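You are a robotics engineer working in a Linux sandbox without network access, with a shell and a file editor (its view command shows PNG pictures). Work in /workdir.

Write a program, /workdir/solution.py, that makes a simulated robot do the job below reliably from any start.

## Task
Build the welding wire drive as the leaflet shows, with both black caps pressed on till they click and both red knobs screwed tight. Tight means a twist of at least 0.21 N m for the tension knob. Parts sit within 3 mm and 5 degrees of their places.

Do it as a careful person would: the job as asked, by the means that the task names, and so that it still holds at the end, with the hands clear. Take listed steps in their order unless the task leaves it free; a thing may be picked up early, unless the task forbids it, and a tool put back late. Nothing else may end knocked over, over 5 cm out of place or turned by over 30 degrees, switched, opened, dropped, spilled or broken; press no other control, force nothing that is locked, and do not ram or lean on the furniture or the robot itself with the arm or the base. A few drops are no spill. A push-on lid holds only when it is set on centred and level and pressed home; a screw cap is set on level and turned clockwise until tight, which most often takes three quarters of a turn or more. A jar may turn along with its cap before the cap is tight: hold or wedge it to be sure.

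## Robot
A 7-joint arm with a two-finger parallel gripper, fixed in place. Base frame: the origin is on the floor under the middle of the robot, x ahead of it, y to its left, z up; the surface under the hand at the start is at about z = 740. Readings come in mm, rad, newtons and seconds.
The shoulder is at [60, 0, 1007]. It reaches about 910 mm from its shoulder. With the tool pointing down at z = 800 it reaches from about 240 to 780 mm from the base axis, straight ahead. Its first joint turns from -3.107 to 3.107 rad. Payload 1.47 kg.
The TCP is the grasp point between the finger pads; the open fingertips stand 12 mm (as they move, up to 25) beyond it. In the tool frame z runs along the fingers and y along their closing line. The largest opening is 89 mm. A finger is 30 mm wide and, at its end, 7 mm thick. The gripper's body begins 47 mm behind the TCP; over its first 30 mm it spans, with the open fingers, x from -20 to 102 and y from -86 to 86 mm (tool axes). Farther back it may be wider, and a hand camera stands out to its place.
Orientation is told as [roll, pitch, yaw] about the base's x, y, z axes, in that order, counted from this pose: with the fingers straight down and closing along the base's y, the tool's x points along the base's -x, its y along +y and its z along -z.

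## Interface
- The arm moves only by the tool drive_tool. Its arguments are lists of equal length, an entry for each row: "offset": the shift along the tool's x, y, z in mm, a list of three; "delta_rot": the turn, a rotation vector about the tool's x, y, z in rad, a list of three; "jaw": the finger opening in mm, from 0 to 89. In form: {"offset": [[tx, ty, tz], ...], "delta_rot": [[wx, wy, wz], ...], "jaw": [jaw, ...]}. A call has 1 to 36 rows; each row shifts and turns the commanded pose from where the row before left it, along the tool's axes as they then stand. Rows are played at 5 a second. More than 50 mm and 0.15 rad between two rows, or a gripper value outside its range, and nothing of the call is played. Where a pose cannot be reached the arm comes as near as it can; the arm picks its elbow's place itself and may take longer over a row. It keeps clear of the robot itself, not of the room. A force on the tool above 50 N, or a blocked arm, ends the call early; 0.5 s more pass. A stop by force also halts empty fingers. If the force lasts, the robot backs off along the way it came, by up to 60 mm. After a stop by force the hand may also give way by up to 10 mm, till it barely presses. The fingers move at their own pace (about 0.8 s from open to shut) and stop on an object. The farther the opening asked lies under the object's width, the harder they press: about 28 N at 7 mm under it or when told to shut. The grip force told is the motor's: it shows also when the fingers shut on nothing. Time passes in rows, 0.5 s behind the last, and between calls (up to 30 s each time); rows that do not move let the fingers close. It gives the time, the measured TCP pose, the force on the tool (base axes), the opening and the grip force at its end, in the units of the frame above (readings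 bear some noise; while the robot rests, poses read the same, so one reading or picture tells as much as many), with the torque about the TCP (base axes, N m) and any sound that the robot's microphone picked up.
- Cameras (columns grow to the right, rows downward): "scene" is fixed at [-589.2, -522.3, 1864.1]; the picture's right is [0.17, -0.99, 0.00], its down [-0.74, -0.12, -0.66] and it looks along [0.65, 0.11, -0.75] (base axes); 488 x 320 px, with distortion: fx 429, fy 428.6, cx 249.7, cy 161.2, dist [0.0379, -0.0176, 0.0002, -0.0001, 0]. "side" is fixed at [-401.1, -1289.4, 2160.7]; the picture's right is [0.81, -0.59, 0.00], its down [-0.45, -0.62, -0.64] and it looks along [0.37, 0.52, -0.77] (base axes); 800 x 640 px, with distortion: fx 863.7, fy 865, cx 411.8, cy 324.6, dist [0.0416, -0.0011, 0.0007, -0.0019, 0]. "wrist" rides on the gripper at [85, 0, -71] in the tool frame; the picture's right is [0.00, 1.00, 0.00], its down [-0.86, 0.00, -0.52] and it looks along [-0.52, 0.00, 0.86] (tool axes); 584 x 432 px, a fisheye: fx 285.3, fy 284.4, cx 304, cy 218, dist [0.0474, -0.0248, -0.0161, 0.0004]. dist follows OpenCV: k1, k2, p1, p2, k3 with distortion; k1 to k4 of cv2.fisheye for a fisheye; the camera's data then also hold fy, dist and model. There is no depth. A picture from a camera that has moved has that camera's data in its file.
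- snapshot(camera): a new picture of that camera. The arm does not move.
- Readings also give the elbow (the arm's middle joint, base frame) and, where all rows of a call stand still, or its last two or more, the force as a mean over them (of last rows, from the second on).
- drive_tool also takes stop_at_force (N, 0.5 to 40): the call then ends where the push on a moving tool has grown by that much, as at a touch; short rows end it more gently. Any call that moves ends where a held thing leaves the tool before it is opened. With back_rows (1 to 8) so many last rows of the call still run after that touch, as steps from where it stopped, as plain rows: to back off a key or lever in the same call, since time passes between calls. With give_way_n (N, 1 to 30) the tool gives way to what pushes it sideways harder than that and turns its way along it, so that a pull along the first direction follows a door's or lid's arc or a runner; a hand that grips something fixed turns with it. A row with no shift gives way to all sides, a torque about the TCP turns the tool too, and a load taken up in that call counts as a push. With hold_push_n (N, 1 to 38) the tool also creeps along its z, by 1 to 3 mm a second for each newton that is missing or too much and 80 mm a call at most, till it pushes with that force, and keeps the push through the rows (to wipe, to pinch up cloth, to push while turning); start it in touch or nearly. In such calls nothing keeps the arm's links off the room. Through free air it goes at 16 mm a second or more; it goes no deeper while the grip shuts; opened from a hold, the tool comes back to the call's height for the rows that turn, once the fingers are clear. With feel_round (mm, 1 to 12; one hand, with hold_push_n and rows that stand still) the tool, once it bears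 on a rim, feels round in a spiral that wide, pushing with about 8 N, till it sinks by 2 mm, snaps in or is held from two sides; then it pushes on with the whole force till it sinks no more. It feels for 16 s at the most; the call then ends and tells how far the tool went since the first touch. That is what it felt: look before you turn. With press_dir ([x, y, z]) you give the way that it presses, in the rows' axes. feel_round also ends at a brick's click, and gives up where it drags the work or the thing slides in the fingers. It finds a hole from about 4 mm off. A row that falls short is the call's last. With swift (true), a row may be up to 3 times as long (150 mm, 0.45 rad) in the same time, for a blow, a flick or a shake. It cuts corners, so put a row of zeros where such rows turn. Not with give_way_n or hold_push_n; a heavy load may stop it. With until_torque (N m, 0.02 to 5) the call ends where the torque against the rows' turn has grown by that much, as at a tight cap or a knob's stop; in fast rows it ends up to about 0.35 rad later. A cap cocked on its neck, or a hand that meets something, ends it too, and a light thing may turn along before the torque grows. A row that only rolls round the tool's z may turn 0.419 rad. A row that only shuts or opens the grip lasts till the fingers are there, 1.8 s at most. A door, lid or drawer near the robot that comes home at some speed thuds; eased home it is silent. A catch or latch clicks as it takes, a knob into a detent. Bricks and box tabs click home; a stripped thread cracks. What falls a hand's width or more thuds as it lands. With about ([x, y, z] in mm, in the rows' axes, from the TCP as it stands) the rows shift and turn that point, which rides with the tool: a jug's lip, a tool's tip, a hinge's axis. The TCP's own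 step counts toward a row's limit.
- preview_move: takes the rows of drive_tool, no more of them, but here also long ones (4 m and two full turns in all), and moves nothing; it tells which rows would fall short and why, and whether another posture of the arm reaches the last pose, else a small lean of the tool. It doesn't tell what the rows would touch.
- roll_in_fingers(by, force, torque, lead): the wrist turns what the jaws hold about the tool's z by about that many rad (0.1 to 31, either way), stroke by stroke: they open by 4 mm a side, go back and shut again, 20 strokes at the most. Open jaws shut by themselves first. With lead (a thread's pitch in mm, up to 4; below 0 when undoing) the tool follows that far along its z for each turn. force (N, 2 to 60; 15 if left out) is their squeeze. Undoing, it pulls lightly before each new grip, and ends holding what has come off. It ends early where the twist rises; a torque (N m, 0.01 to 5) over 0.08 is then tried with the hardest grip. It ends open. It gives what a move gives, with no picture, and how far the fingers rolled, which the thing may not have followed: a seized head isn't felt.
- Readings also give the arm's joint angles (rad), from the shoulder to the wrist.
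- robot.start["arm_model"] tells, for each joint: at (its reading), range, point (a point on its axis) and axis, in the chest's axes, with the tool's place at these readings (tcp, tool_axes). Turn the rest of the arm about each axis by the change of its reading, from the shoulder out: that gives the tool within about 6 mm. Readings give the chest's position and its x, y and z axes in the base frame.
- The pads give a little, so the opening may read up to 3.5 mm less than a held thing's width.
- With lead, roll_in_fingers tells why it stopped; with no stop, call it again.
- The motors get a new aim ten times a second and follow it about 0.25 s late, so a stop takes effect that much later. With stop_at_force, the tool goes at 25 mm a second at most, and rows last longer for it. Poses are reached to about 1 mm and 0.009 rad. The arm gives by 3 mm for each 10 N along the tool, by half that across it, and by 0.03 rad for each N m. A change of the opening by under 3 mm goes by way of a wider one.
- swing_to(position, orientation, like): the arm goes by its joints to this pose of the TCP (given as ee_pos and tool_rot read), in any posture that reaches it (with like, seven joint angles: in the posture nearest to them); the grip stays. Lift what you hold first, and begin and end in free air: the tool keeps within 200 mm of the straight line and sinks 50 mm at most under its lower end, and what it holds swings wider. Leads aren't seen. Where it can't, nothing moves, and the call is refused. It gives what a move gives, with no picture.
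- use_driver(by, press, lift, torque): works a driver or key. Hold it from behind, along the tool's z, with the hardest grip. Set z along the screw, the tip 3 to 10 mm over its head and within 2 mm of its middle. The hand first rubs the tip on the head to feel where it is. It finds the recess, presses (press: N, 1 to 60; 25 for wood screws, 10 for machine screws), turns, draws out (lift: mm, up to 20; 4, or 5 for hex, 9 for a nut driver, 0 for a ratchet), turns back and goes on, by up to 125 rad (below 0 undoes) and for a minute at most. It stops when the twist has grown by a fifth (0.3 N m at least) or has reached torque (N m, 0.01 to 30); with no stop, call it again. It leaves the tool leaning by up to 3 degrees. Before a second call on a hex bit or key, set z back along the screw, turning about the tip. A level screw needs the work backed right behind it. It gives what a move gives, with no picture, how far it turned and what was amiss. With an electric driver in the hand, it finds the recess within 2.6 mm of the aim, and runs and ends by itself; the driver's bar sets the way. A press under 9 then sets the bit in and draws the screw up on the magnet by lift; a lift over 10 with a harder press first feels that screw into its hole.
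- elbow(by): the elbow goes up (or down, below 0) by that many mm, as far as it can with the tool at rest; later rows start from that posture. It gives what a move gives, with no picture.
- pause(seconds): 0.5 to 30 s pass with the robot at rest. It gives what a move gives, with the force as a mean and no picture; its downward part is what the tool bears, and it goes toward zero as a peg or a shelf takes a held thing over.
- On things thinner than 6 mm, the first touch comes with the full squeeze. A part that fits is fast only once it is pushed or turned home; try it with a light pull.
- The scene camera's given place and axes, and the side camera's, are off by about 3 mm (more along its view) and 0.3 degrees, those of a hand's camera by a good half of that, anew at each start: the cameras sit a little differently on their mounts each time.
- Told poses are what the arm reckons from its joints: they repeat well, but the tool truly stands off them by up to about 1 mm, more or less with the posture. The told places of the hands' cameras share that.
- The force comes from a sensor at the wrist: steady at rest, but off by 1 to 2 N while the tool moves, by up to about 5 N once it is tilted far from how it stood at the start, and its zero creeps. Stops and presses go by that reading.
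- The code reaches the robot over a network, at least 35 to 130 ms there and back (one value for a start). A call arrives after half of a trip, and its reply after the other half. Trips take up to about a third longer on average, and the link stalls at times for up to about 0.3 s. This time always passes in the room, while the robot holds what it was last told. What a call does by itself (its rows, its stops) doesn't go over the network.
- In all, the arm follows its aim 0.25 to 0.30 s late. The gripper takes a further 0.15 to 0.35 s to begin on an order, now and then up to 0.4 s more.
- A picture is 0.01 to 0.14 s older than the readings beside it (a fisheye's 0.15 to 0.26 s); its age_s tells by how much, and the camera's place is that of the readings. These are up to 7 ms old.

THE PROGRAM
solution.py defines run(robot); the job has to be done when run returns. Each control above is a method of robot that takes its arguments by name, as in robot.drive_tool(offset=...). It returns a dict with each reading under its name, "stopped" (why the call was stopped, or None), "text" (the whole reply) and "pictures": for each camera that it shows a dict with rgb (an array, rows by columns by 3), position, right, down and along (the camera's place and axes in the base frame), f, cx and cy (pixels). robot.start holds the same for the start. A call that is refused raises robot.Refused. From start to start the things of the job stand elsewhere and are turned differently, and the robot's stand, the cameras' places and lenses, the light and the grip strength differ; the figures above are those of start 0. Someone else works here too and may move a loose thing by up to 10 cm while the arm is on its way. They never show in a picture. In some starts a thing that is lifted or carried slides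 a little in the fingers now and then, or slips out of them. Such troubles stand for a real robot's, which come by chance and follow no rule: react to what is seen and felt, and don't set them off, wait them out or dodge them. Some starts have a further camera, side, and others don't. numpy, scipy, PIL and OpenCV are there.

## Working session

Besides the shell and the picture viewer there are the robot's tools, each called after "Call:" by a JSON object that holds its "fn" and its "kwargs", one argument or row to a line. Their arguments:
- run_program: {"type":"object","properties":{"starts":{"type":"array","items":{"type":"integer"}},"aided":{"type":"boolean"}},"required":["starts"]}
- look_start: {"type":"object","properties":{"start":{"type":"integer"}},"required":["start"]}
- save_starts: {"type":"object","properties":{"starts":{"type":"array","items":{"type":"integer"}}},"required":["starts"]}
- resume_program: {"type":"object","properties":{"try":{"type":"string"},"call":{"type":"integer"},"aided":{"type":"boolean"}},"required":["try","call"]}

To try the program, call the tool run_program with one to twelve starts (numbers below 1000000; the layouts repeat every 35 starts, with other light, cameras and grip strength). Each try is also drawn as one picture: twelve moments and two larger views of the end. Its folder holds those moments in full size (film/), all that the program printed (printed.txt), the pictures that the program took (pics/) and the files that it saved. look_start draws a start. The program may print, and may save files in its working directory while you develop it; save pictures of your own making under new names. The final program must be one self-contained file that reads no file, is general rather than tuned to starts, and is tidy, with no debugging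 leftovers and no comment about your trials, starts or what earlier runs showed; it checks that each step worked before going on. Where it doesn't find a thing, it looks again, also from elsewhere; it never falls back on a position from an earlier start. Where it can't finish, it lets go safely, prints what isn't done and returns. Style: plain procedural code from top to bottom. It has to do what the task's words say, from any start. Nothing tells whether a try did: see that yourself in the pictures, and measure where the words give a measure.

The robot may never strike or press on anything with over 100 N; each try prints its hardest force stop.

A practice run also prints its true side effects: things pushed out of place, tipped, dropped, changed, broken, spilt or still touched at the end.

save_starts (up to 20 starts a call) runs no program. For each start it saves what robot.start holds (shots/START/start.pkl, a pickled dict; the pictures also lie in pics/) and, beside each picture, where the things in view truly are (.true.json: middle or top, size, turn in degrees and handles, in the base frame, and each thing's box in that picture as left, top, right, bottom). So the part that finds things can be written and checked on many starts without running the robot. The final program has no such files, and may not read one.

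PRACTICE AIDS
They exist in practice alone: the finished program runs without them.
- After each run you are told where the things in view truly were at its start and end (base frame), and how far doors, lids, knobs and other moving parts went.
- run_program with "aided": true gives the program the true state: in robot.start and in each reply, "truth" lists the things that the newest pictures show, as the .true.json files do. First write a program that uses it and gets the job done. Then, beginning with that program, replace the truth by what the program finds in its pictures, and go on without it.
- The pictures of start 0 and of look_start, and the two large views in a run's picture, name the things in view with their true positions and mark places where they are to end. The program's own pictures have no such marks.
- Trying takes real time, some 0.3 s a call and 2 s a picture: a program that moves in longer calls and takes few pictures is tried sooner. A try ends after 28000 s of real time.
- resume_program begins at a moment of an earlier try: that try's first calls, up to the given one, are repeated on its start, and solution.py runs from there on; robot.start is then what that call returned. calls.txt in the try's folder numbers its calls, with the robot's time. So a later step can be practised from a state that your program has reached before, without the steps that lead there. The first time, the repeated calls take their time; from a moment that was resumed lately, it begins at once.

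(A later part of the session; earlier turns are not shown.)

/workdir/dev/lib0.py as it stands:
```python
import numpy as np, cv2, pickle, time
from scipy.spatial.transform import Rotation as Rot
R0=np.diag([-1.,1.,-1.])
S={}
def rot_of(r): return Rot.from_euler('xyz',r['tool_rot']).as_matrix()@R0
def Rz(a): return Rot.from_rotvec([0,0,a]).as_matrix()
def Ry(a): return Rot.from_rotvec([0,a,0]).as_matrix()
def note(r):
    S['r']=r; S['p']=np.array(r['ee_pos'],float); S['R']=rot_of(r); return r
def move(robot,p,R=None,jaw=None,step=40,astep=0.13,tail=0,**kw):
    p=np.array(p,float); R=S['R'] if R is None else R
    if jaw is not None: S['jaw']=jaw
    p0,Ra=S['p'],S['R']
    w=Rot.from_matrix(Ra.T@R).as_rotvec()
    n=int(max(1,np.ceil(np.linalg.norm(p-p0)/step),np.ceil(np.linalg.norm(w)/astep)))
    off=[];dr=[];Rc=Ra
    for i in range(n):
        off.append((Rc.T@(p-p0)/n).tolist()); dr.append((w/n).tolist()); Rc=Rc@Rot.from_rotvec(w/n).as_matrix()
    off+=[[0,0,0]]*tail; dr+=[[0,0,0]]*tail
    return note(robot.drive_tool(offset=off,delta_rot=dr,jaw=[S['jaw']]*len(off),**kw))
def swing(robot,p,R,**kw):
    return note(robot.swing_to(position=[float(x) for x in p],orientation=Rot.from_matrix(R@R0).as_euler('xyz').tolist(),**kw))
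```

View /workdir/v/a.png

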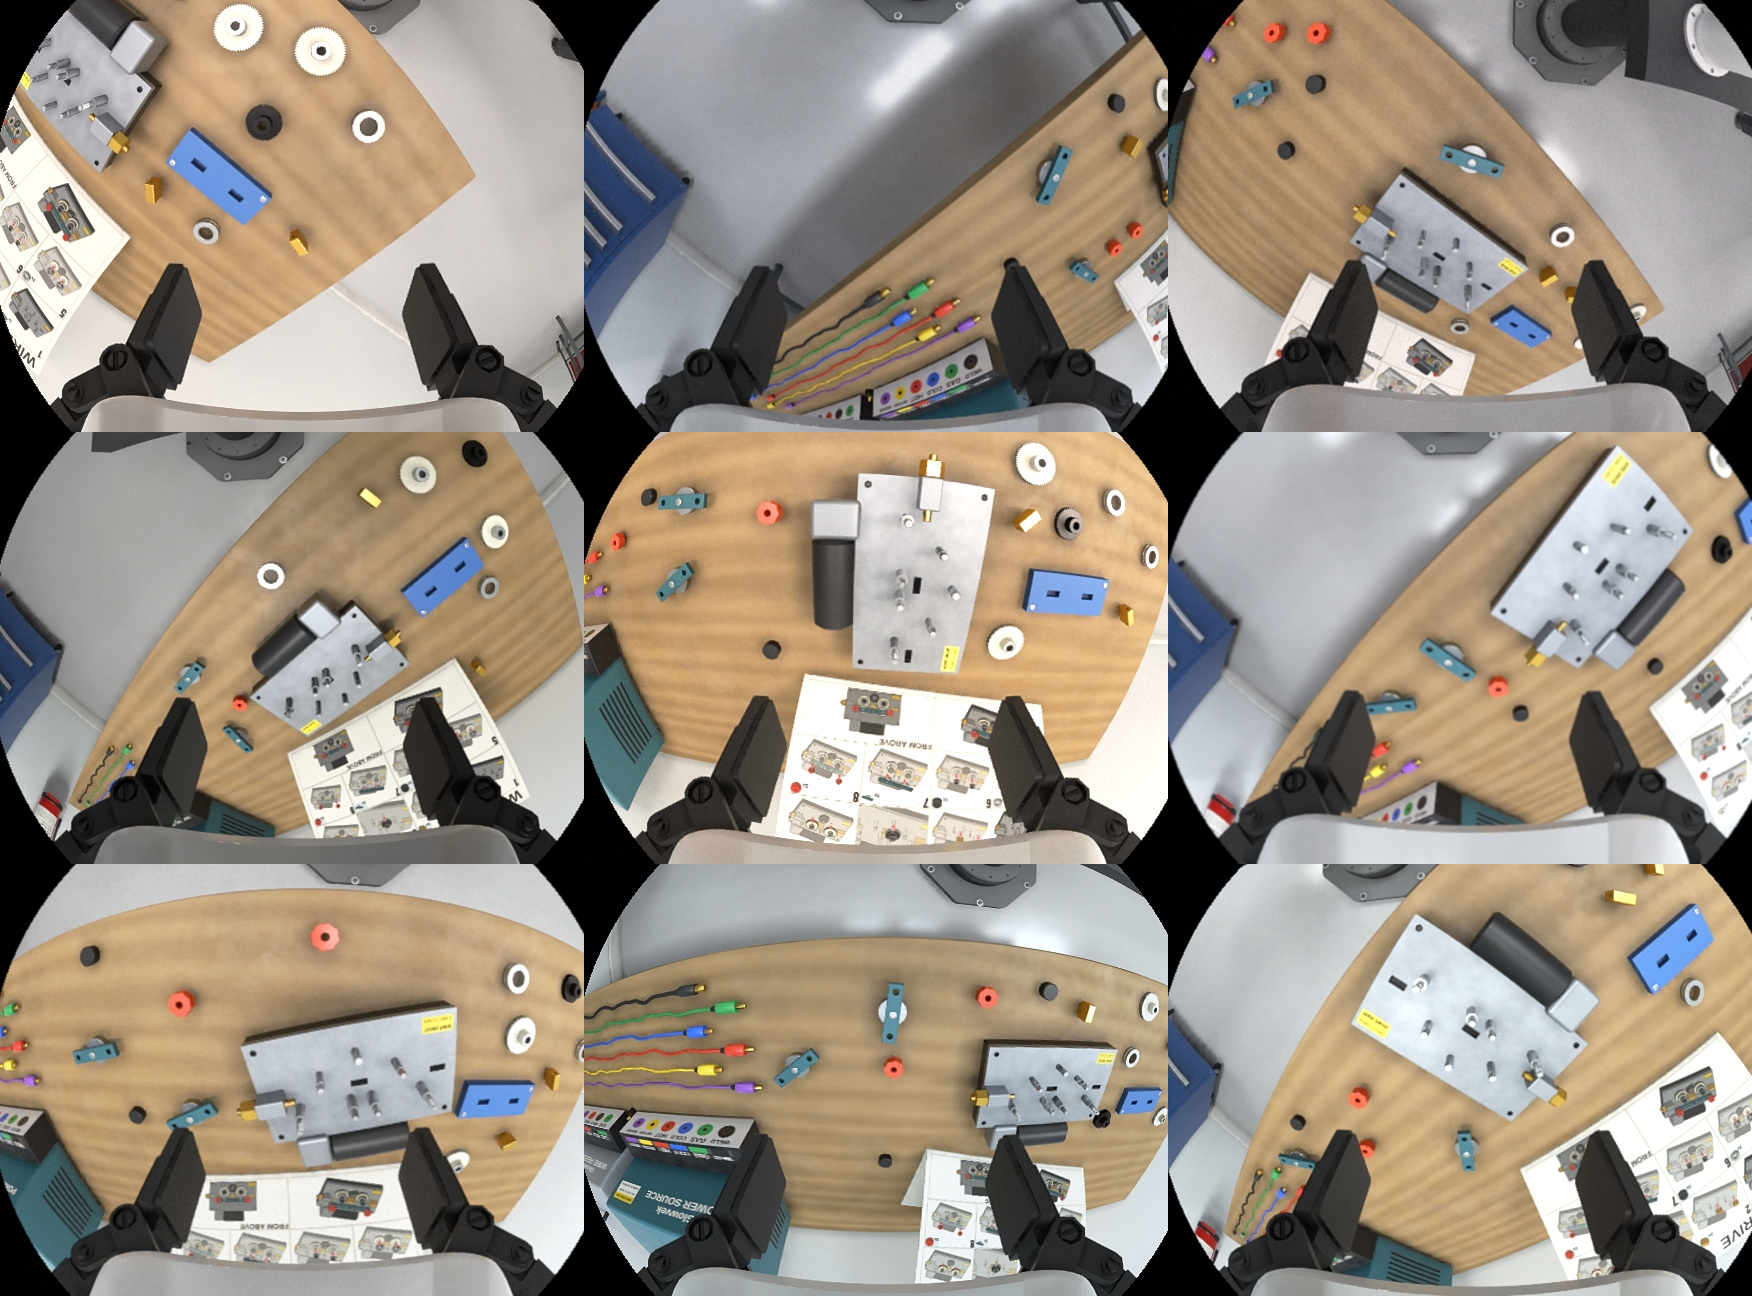

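```bash
cd /workdir; ls runs/005_start4; head -20 runs/005_start4/printed.txt; cat > dev/a.py <<'EOF'
exec(open('dev/lib0.py').read())
L=pickle.load(open('runs/005_start4/log.pkl','rb'))
ims=[l[2]['rgb'][:,:,::-1] for l in L]
print(len(ims))
cv2.imwrite('v/a.png',np.vstack([np.hstack(ims[r*3:r*3+3]) for r in range(3)]))
z=[cv2.resize(i[40:320,120:480],None,fx=2.2,fy=2.2,interpolation=cv2.INTER_CUBIC) for i in ims[9:15]]
cv2.imwrite('v/b.png',np.vstack([np.hstack(z[r*2:r*2+2]) for r in range(3)]))
rows=[]
for k in range(7):
    w=70 if k!=4 else 100
    rows.append(np.hstack([cv2.resize(i[218-w:218+w,304-w:304+w],(480,480),interpolation=cv2.INTER_CUBIC) for i in ims[18+k*5:21+k*5]]))
cv2.imwrite('v/c.png',np.vstack(rows[:3]));cv2.imwrite('v/d.png',np.vstack(rows[3:]))
EOF
python3 dev/a.py
```

```text
calls.txt
film
film.png
log.pkl
pics
printed.txt
solution.py
base [497.5, -0.3, 901.0] [1.632, -0.7, -1.461, 2.213, -0.775, 1.159, -2.562] [-0.1, -0.3, 0.0]
base [515.2, 29.1, 900.9] [1.777, -0.428, -1.616, 2.175, -0.51, 1.012, -1.651] [-0.5, -0.1, 0.2]
base [548.9, 29.1, 901.0] [2.096, -0.346, -1.955, 2.054, -0.384, 0.991, -0.703] [-0.1, 0.0, 0.2]
base [566.2, 0.8, 901.0] [2.253, -0.314, -2.183, 1.998, -0.305, 0.979, 0.215] [0.0, -0.1, 0.0]
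base [549.3, -30.4, 900.8] [2.316, -0.194, -2.346, 2.072, -0.169, 0.935, 1.108] [0.0, 0.0, 0.1]
basetop [532.2, 25.8, 873.5] [2.663, -0.283, -2.382, 2.07, -0.695, 1.117, 2.244] [-0.1, -0.3, 0.2]
basetop [506.9, 0.7, 873.7] [2.773, 0.131, -2.738, 2.66, 0.202, 0.169, -0.152] [0.3, -0.4, 0.0]
basetop [531.4, -26.7, 873.8] [2.309, -0.236, -2.508, 2.117, 0.354, 0.948, -1.998] [-0.1, 0.0, 0.3]
basetop [557.7, 0.6, 872.9] [2.517, -0.735, -2.279, 1.511, -0.44, 1.587, -2.831] [-0.3, 0.2, 0.3]
baseclose [461.9, -17.8, 850.5] [2.126, 0.073, -2.168, 2.457, 0.089, 0.724, -1.679] [0.1, -0.2, 0.3]
baseclose [532.2, -17.1, 850.4] [2.283, -0.255, -2.295, 2.187, -0.265, 0.805, -1.417] [-0.1, 0.0, 0.1]
baseclose [602.0, -18.0, 850.4] [2.44, -0.49, -2.389, 1.89, -0.417, 0.925, -1.319] [0.1, -0.2, 0.2]
baseclose [461.4, 18.0, 850.1] [2.423, 0.058, -2.375, 2.461, 0.059, 0.721, 1.571] [0.0, -0.2, 0.1]
baseclose [531.9, 16.8, 849.8] [2.531, -0.213, -2.484, 2.194, -0.176, 0.785, 1.74] [-0.1, -0.1, 0.2]
baseclose [602.1, 18.3, 850.1] [2.611, -0.454, -2.51, 1.89, -0.342, 0.908, 1.836] [0.1, 0.0, 0.1]
base [554.4, 38.8, 917.4] [2.019, -0.466, -1.801, 2.0, -0.511, 1.084, -0.602] [0.1, 0.1, 0.1]
base [487.5, 0.2, 917.2] [1.627, -0.897, -1.356, 2.208, -0.904, 1.332, -2.456] [0.1, 0.2, 0.2]
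drive pinion [423.9, 196.1, 877.2] [2.086, -0.836, -1.428, 2.313, -0.922, 1.192, -2.389] [0.2, -0.1, 0.1]
drive pinion [485.7, 223.5, 798.8] [2.81, -1.07, -1.981, 1.571, -0.763, 1.628, -2.587] [-0.2, 0.2, 0.3]
drive pinion [472.7, 219.0, 788.2] [2.412, -0.906, -1.822, 2.164, -1.086, 1.04, -2.365] [0.4, 0.0, 0.2]
52
```

View /workdir/v/a.png

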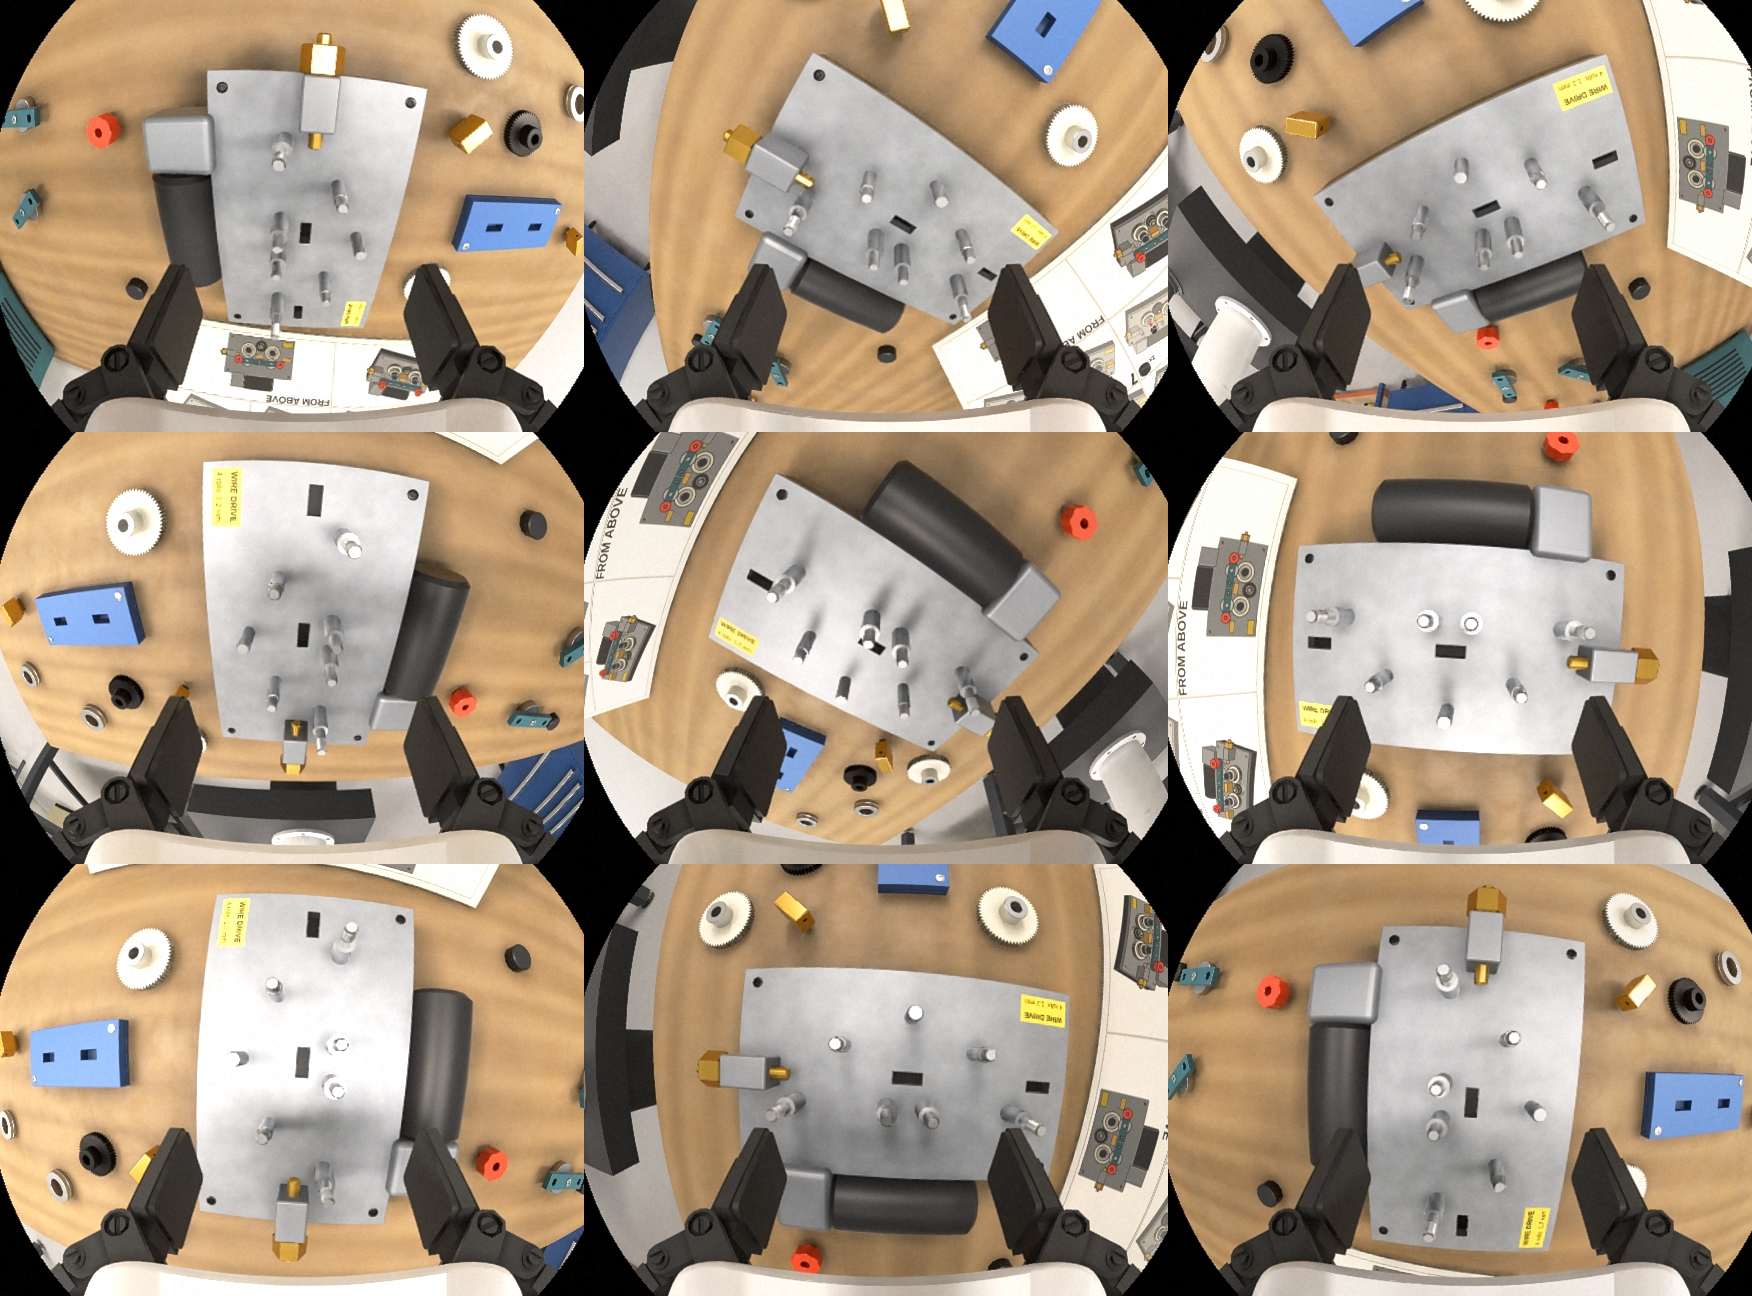

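View /workdir/v/b.png

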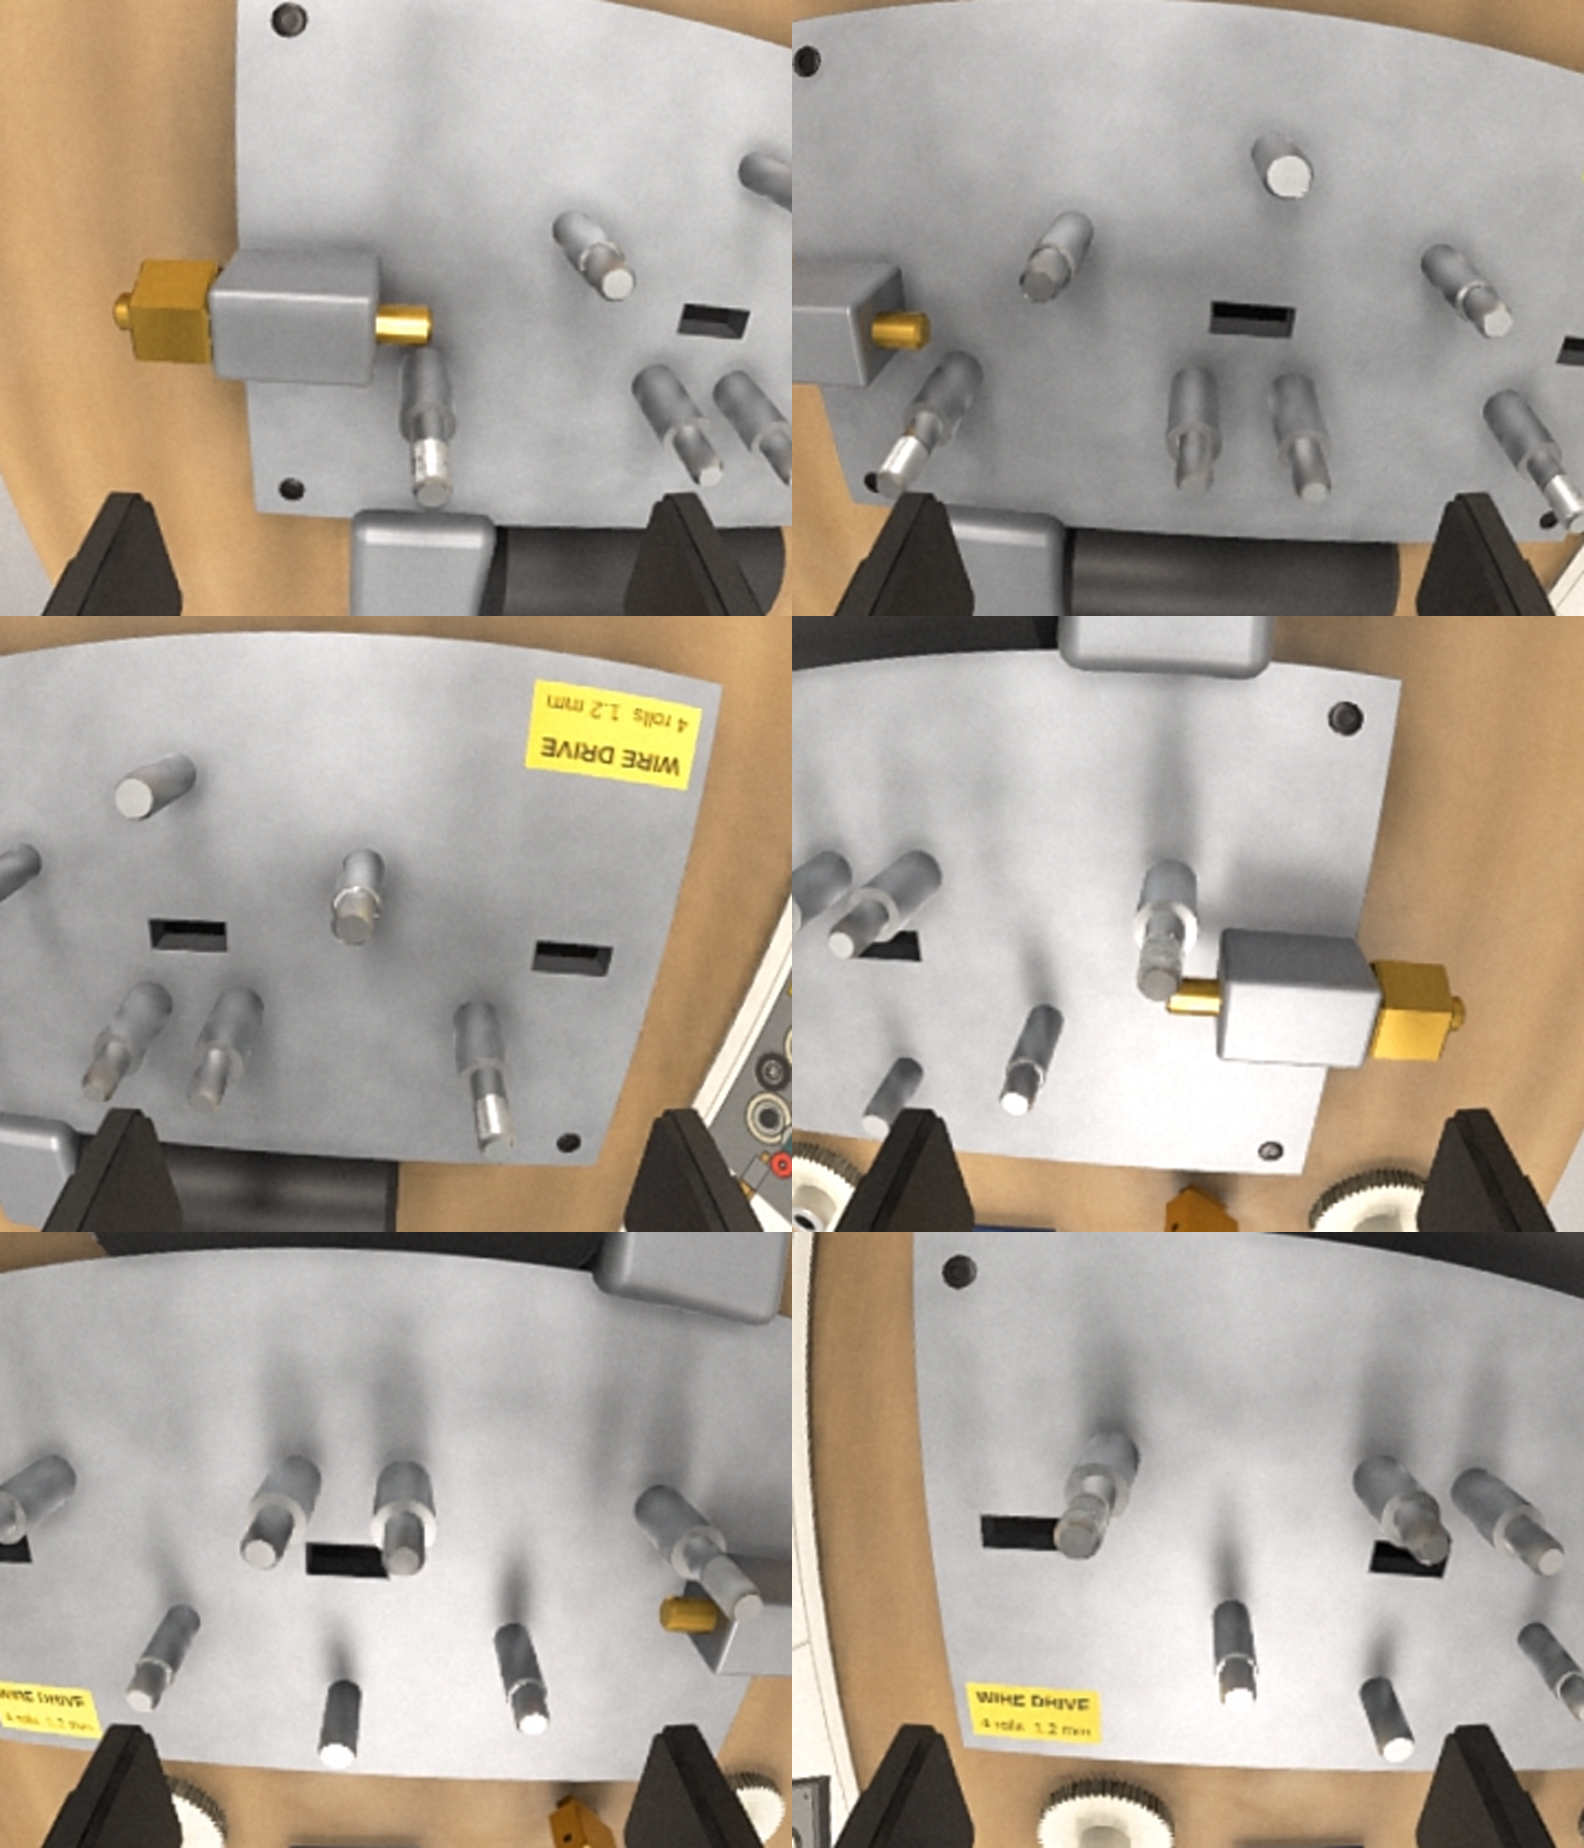

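View /workdir/v/c.png

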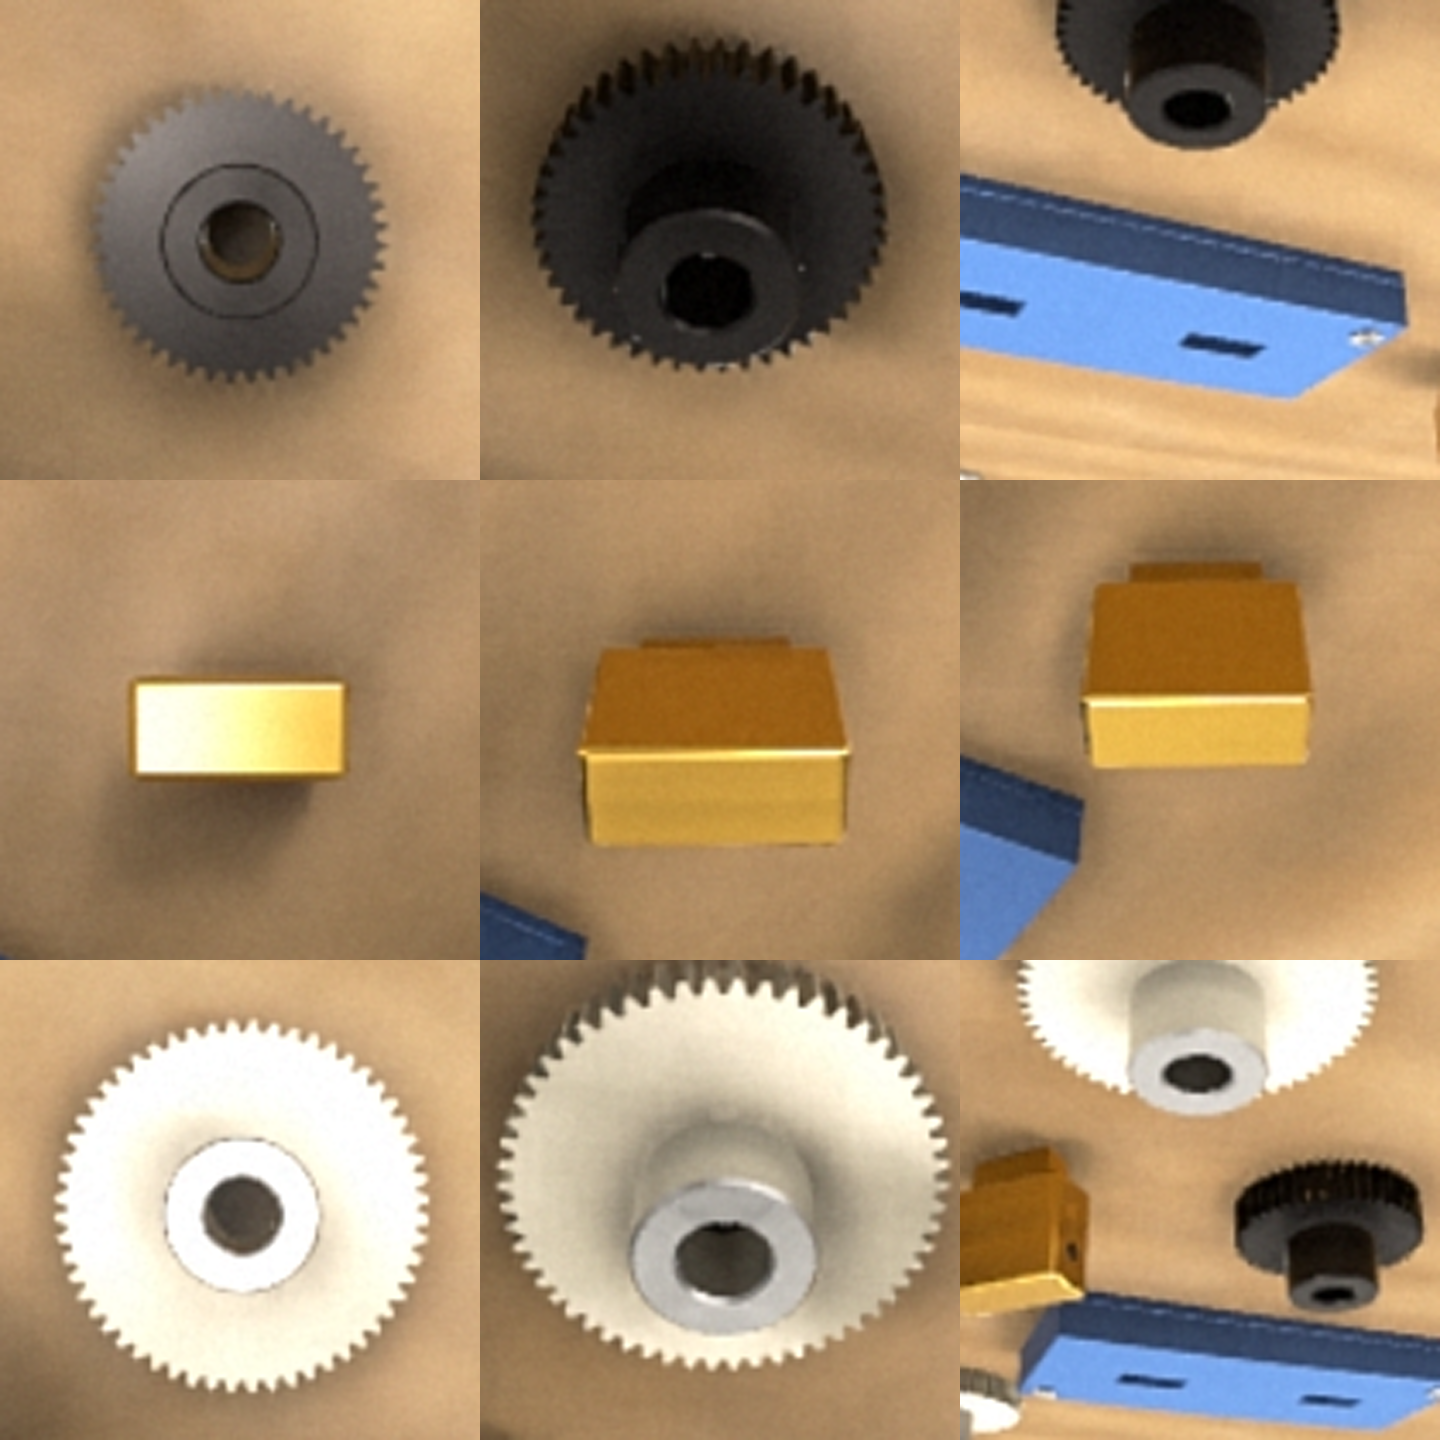

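View /workdir/v/d.png

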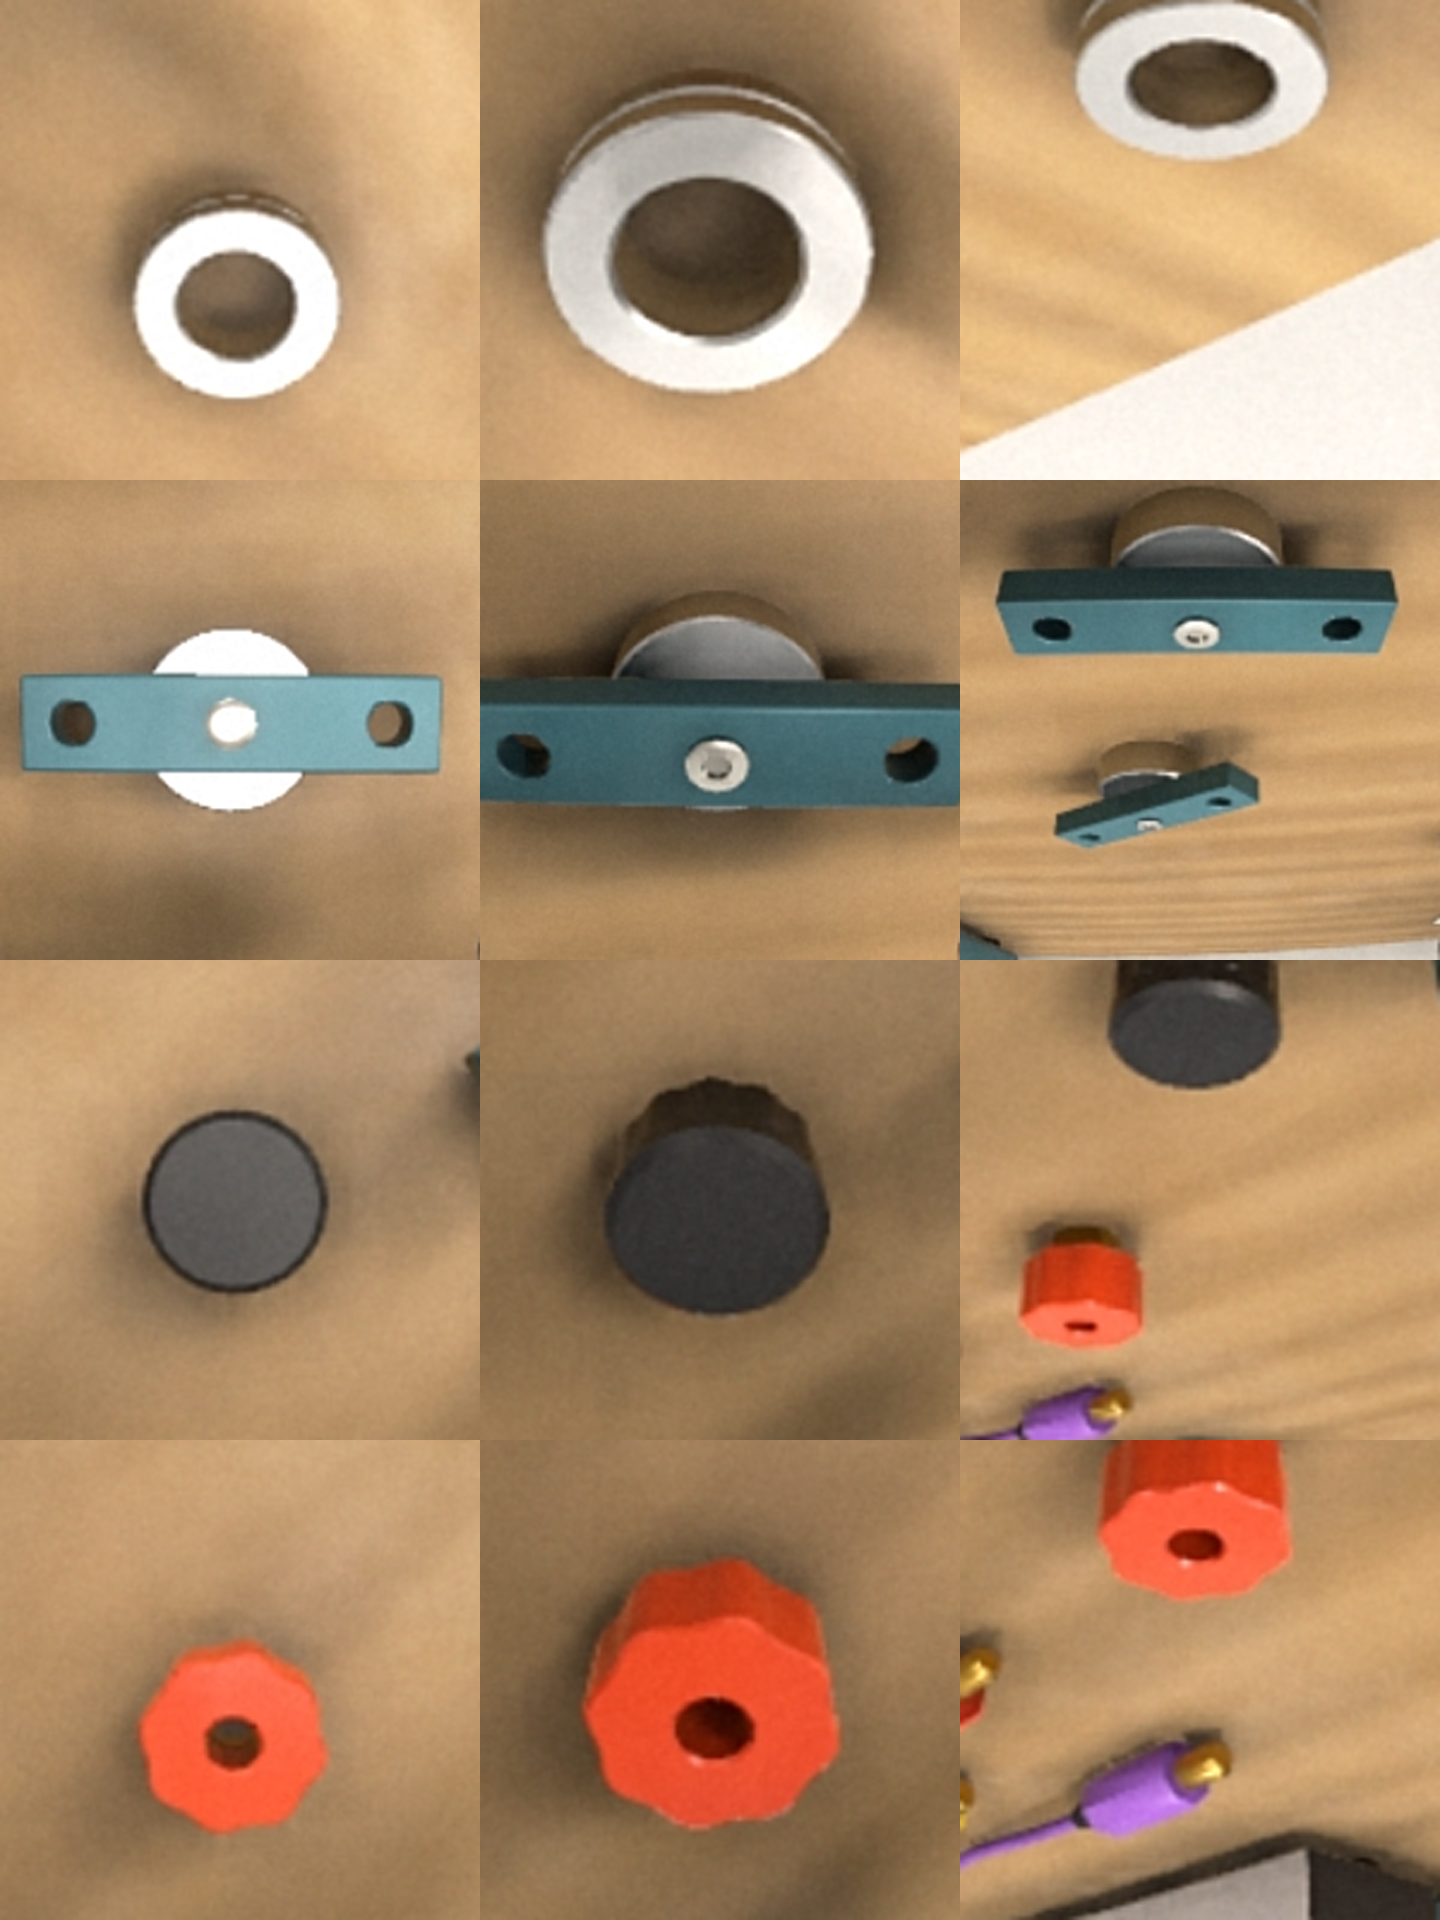

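```bash
cd /workdir; cat > dev/cam0.py <<'EOF'
exec(open('/workdir/dev/lib0.py').read())
from scipy.optimize import least_squares
def mkcam(w): 
    C=np.stack([w['right'],w['down'],w['along']],1); u,_,vt=np.linalg.svd(C)
    return dict(p=np.array(w['position'],float),C=u@vt,f=np.array([w['f'],w['fy']]),c=np.array([w['cx'],w['cy']]),k=np.array(w['dist']),rgb=w['rgb'])
def project(P,cam):
    q=(np.asarray(P,float)-cam['p'])@cam['C']
    r=np.hypot(q[...,0],q[...,1])+1e-9; t=np.arctan2(r,q[...,2]); k=cam['k'];t2=t*t
    d=t*(1+t2*(k[0]+t2*(k[1]+t2*(k[2]+t2*k[3]))))
    return q[...,:2]*(d/r)[...,None]*cam['f']+cam['c']
def ray(px,cam):
    u=(np.asarray(px,float)-cam['c'])/cam['f']; d=np.hypot(u[...,0],u[...,1])+1e-9; t=d.copy();k=cam['k']
    for i in range(12):
        t2=t*t; t=d/(1+t2*(k[0]+t2*(k[1]+t2*(k[2]+t2*k[3]))))
    return np.concatenate([u*(np.sin(t)/d)[...,None],np.cos(t)[...,None]],-1)@cam['C'].T
def ortho(cam,o,A,w,h,res):
    xs=np.arange(-w/2,w/2,res);ys=np.arange(h/2,-h/2,-res)
    X,Y=np.meshgrid(xs,ys);P=np.array(o)+X[...,None]*A[:,0]+Y[...,None]*A[:,1]
    uv=project(P,cam).astype(np.float32)
    return cv2.remap(cam['rgb'],uv[...,0],uv[...,1],cv2.INTER_CUBIC)
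def tri(obs):
    A=np.zeros((3,3));b=np.zeros(3)
    for cam,px in obs:
        d=ray(px,cam);M=np.eye(3)-np.outer(d,d);A+=M;b+=M@cam['p']
    P=np.linalg.solve(A,b)
    return P,[np.linalg.norm(project(P,c)-px).round(1) for c,px in obs]
EOF
cat > dev/a.py <<'EOF'
exec(open('dev/cam0.py').read())
L=pickle.load(open('runs/005_start4/log.pkl','rb'))
cams=[mkcam(l[2]) for l in L]
def o(i,x,y): return (cams[i],np.array([x-584*(i%3),y-432*(i//3)]))
for obs in ([o(0,305,233),o(1,903,224),o(2,1486,207),o(3,303,635),o(5,1451,651),o(7,907,1078),o(8,1471,1102)],
  [o(0,411,102),o(1,819,75),o(2,1330,202),o(3,230,730),o(7,757,982),o(8,1571,953)],
  [o(0,222,87),o(1,749,213),o(3,357,737),o(5,1611,575),o(8,1394,939)],
  [o(2,1633,218),o(3,412,494),o(4,781,494),o(5,1308,558),o(8,1383,1230)]):
    print(tri(obs))
EOF
python3 dev/a.py
```

```text
(array([544.67637044,   1.19878385, 773.35374014]), [np.float64(1.3), np.float64(0.7), np.float64(1.6), np.float64(1.1), np.float64(0.9), np.float64(0.8), np.float64(1.3)])
(array([434.9835597 ,  74.30084251, 775.38345794]), [np.float64(0.5), np.float64(1.2), np.float64(0.9), np.float64(2.1), np.float64(1.2), np.float64(1.4)])
(array([425.45173605, -55.45459382, 774.61616652]), [np.float64(1.1), np.float64(0.3), np.float64(1.5), np.float64(0.5), np.float64(1.5)])
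(array([654.82681758, -71.75893134, 775.53090965]), [np.float64(1.2), np.float64(1.4), np.float64(1.3), np.float64(1.8), np.float64(1.6)])
```

```bash
cd /workdir; cat > dev/a.py <<'EOF'
exec(open('dev/cam0.py').read())
L=pickle.load(open('runs/005_start4/log.pkl','rb'))
cams=[mkcam(l[2]) for l in L]
im=ortho(cams[7],[544.8,1.2,774],Rz(np.radians(176)),300,220,0.2)[:,:,::-1].copy()
for x in range(-150,150,10):
    cv2.line(im,(int((x+150)*5),0),(int((x+150)*5),1100),(0,255,0) if x%50 else (0,0,255),1)
for y in range(-110,110,10):
    cv2.line(im,(0,int((110-y)*5)),(1500,int((110-y)*5)),(0,255,0) if y%50 else (0,0,255),1)
cv2.imwrite('v/a.png',im)
EOF
python3 dev/a.py
```

```text
(no output)
```

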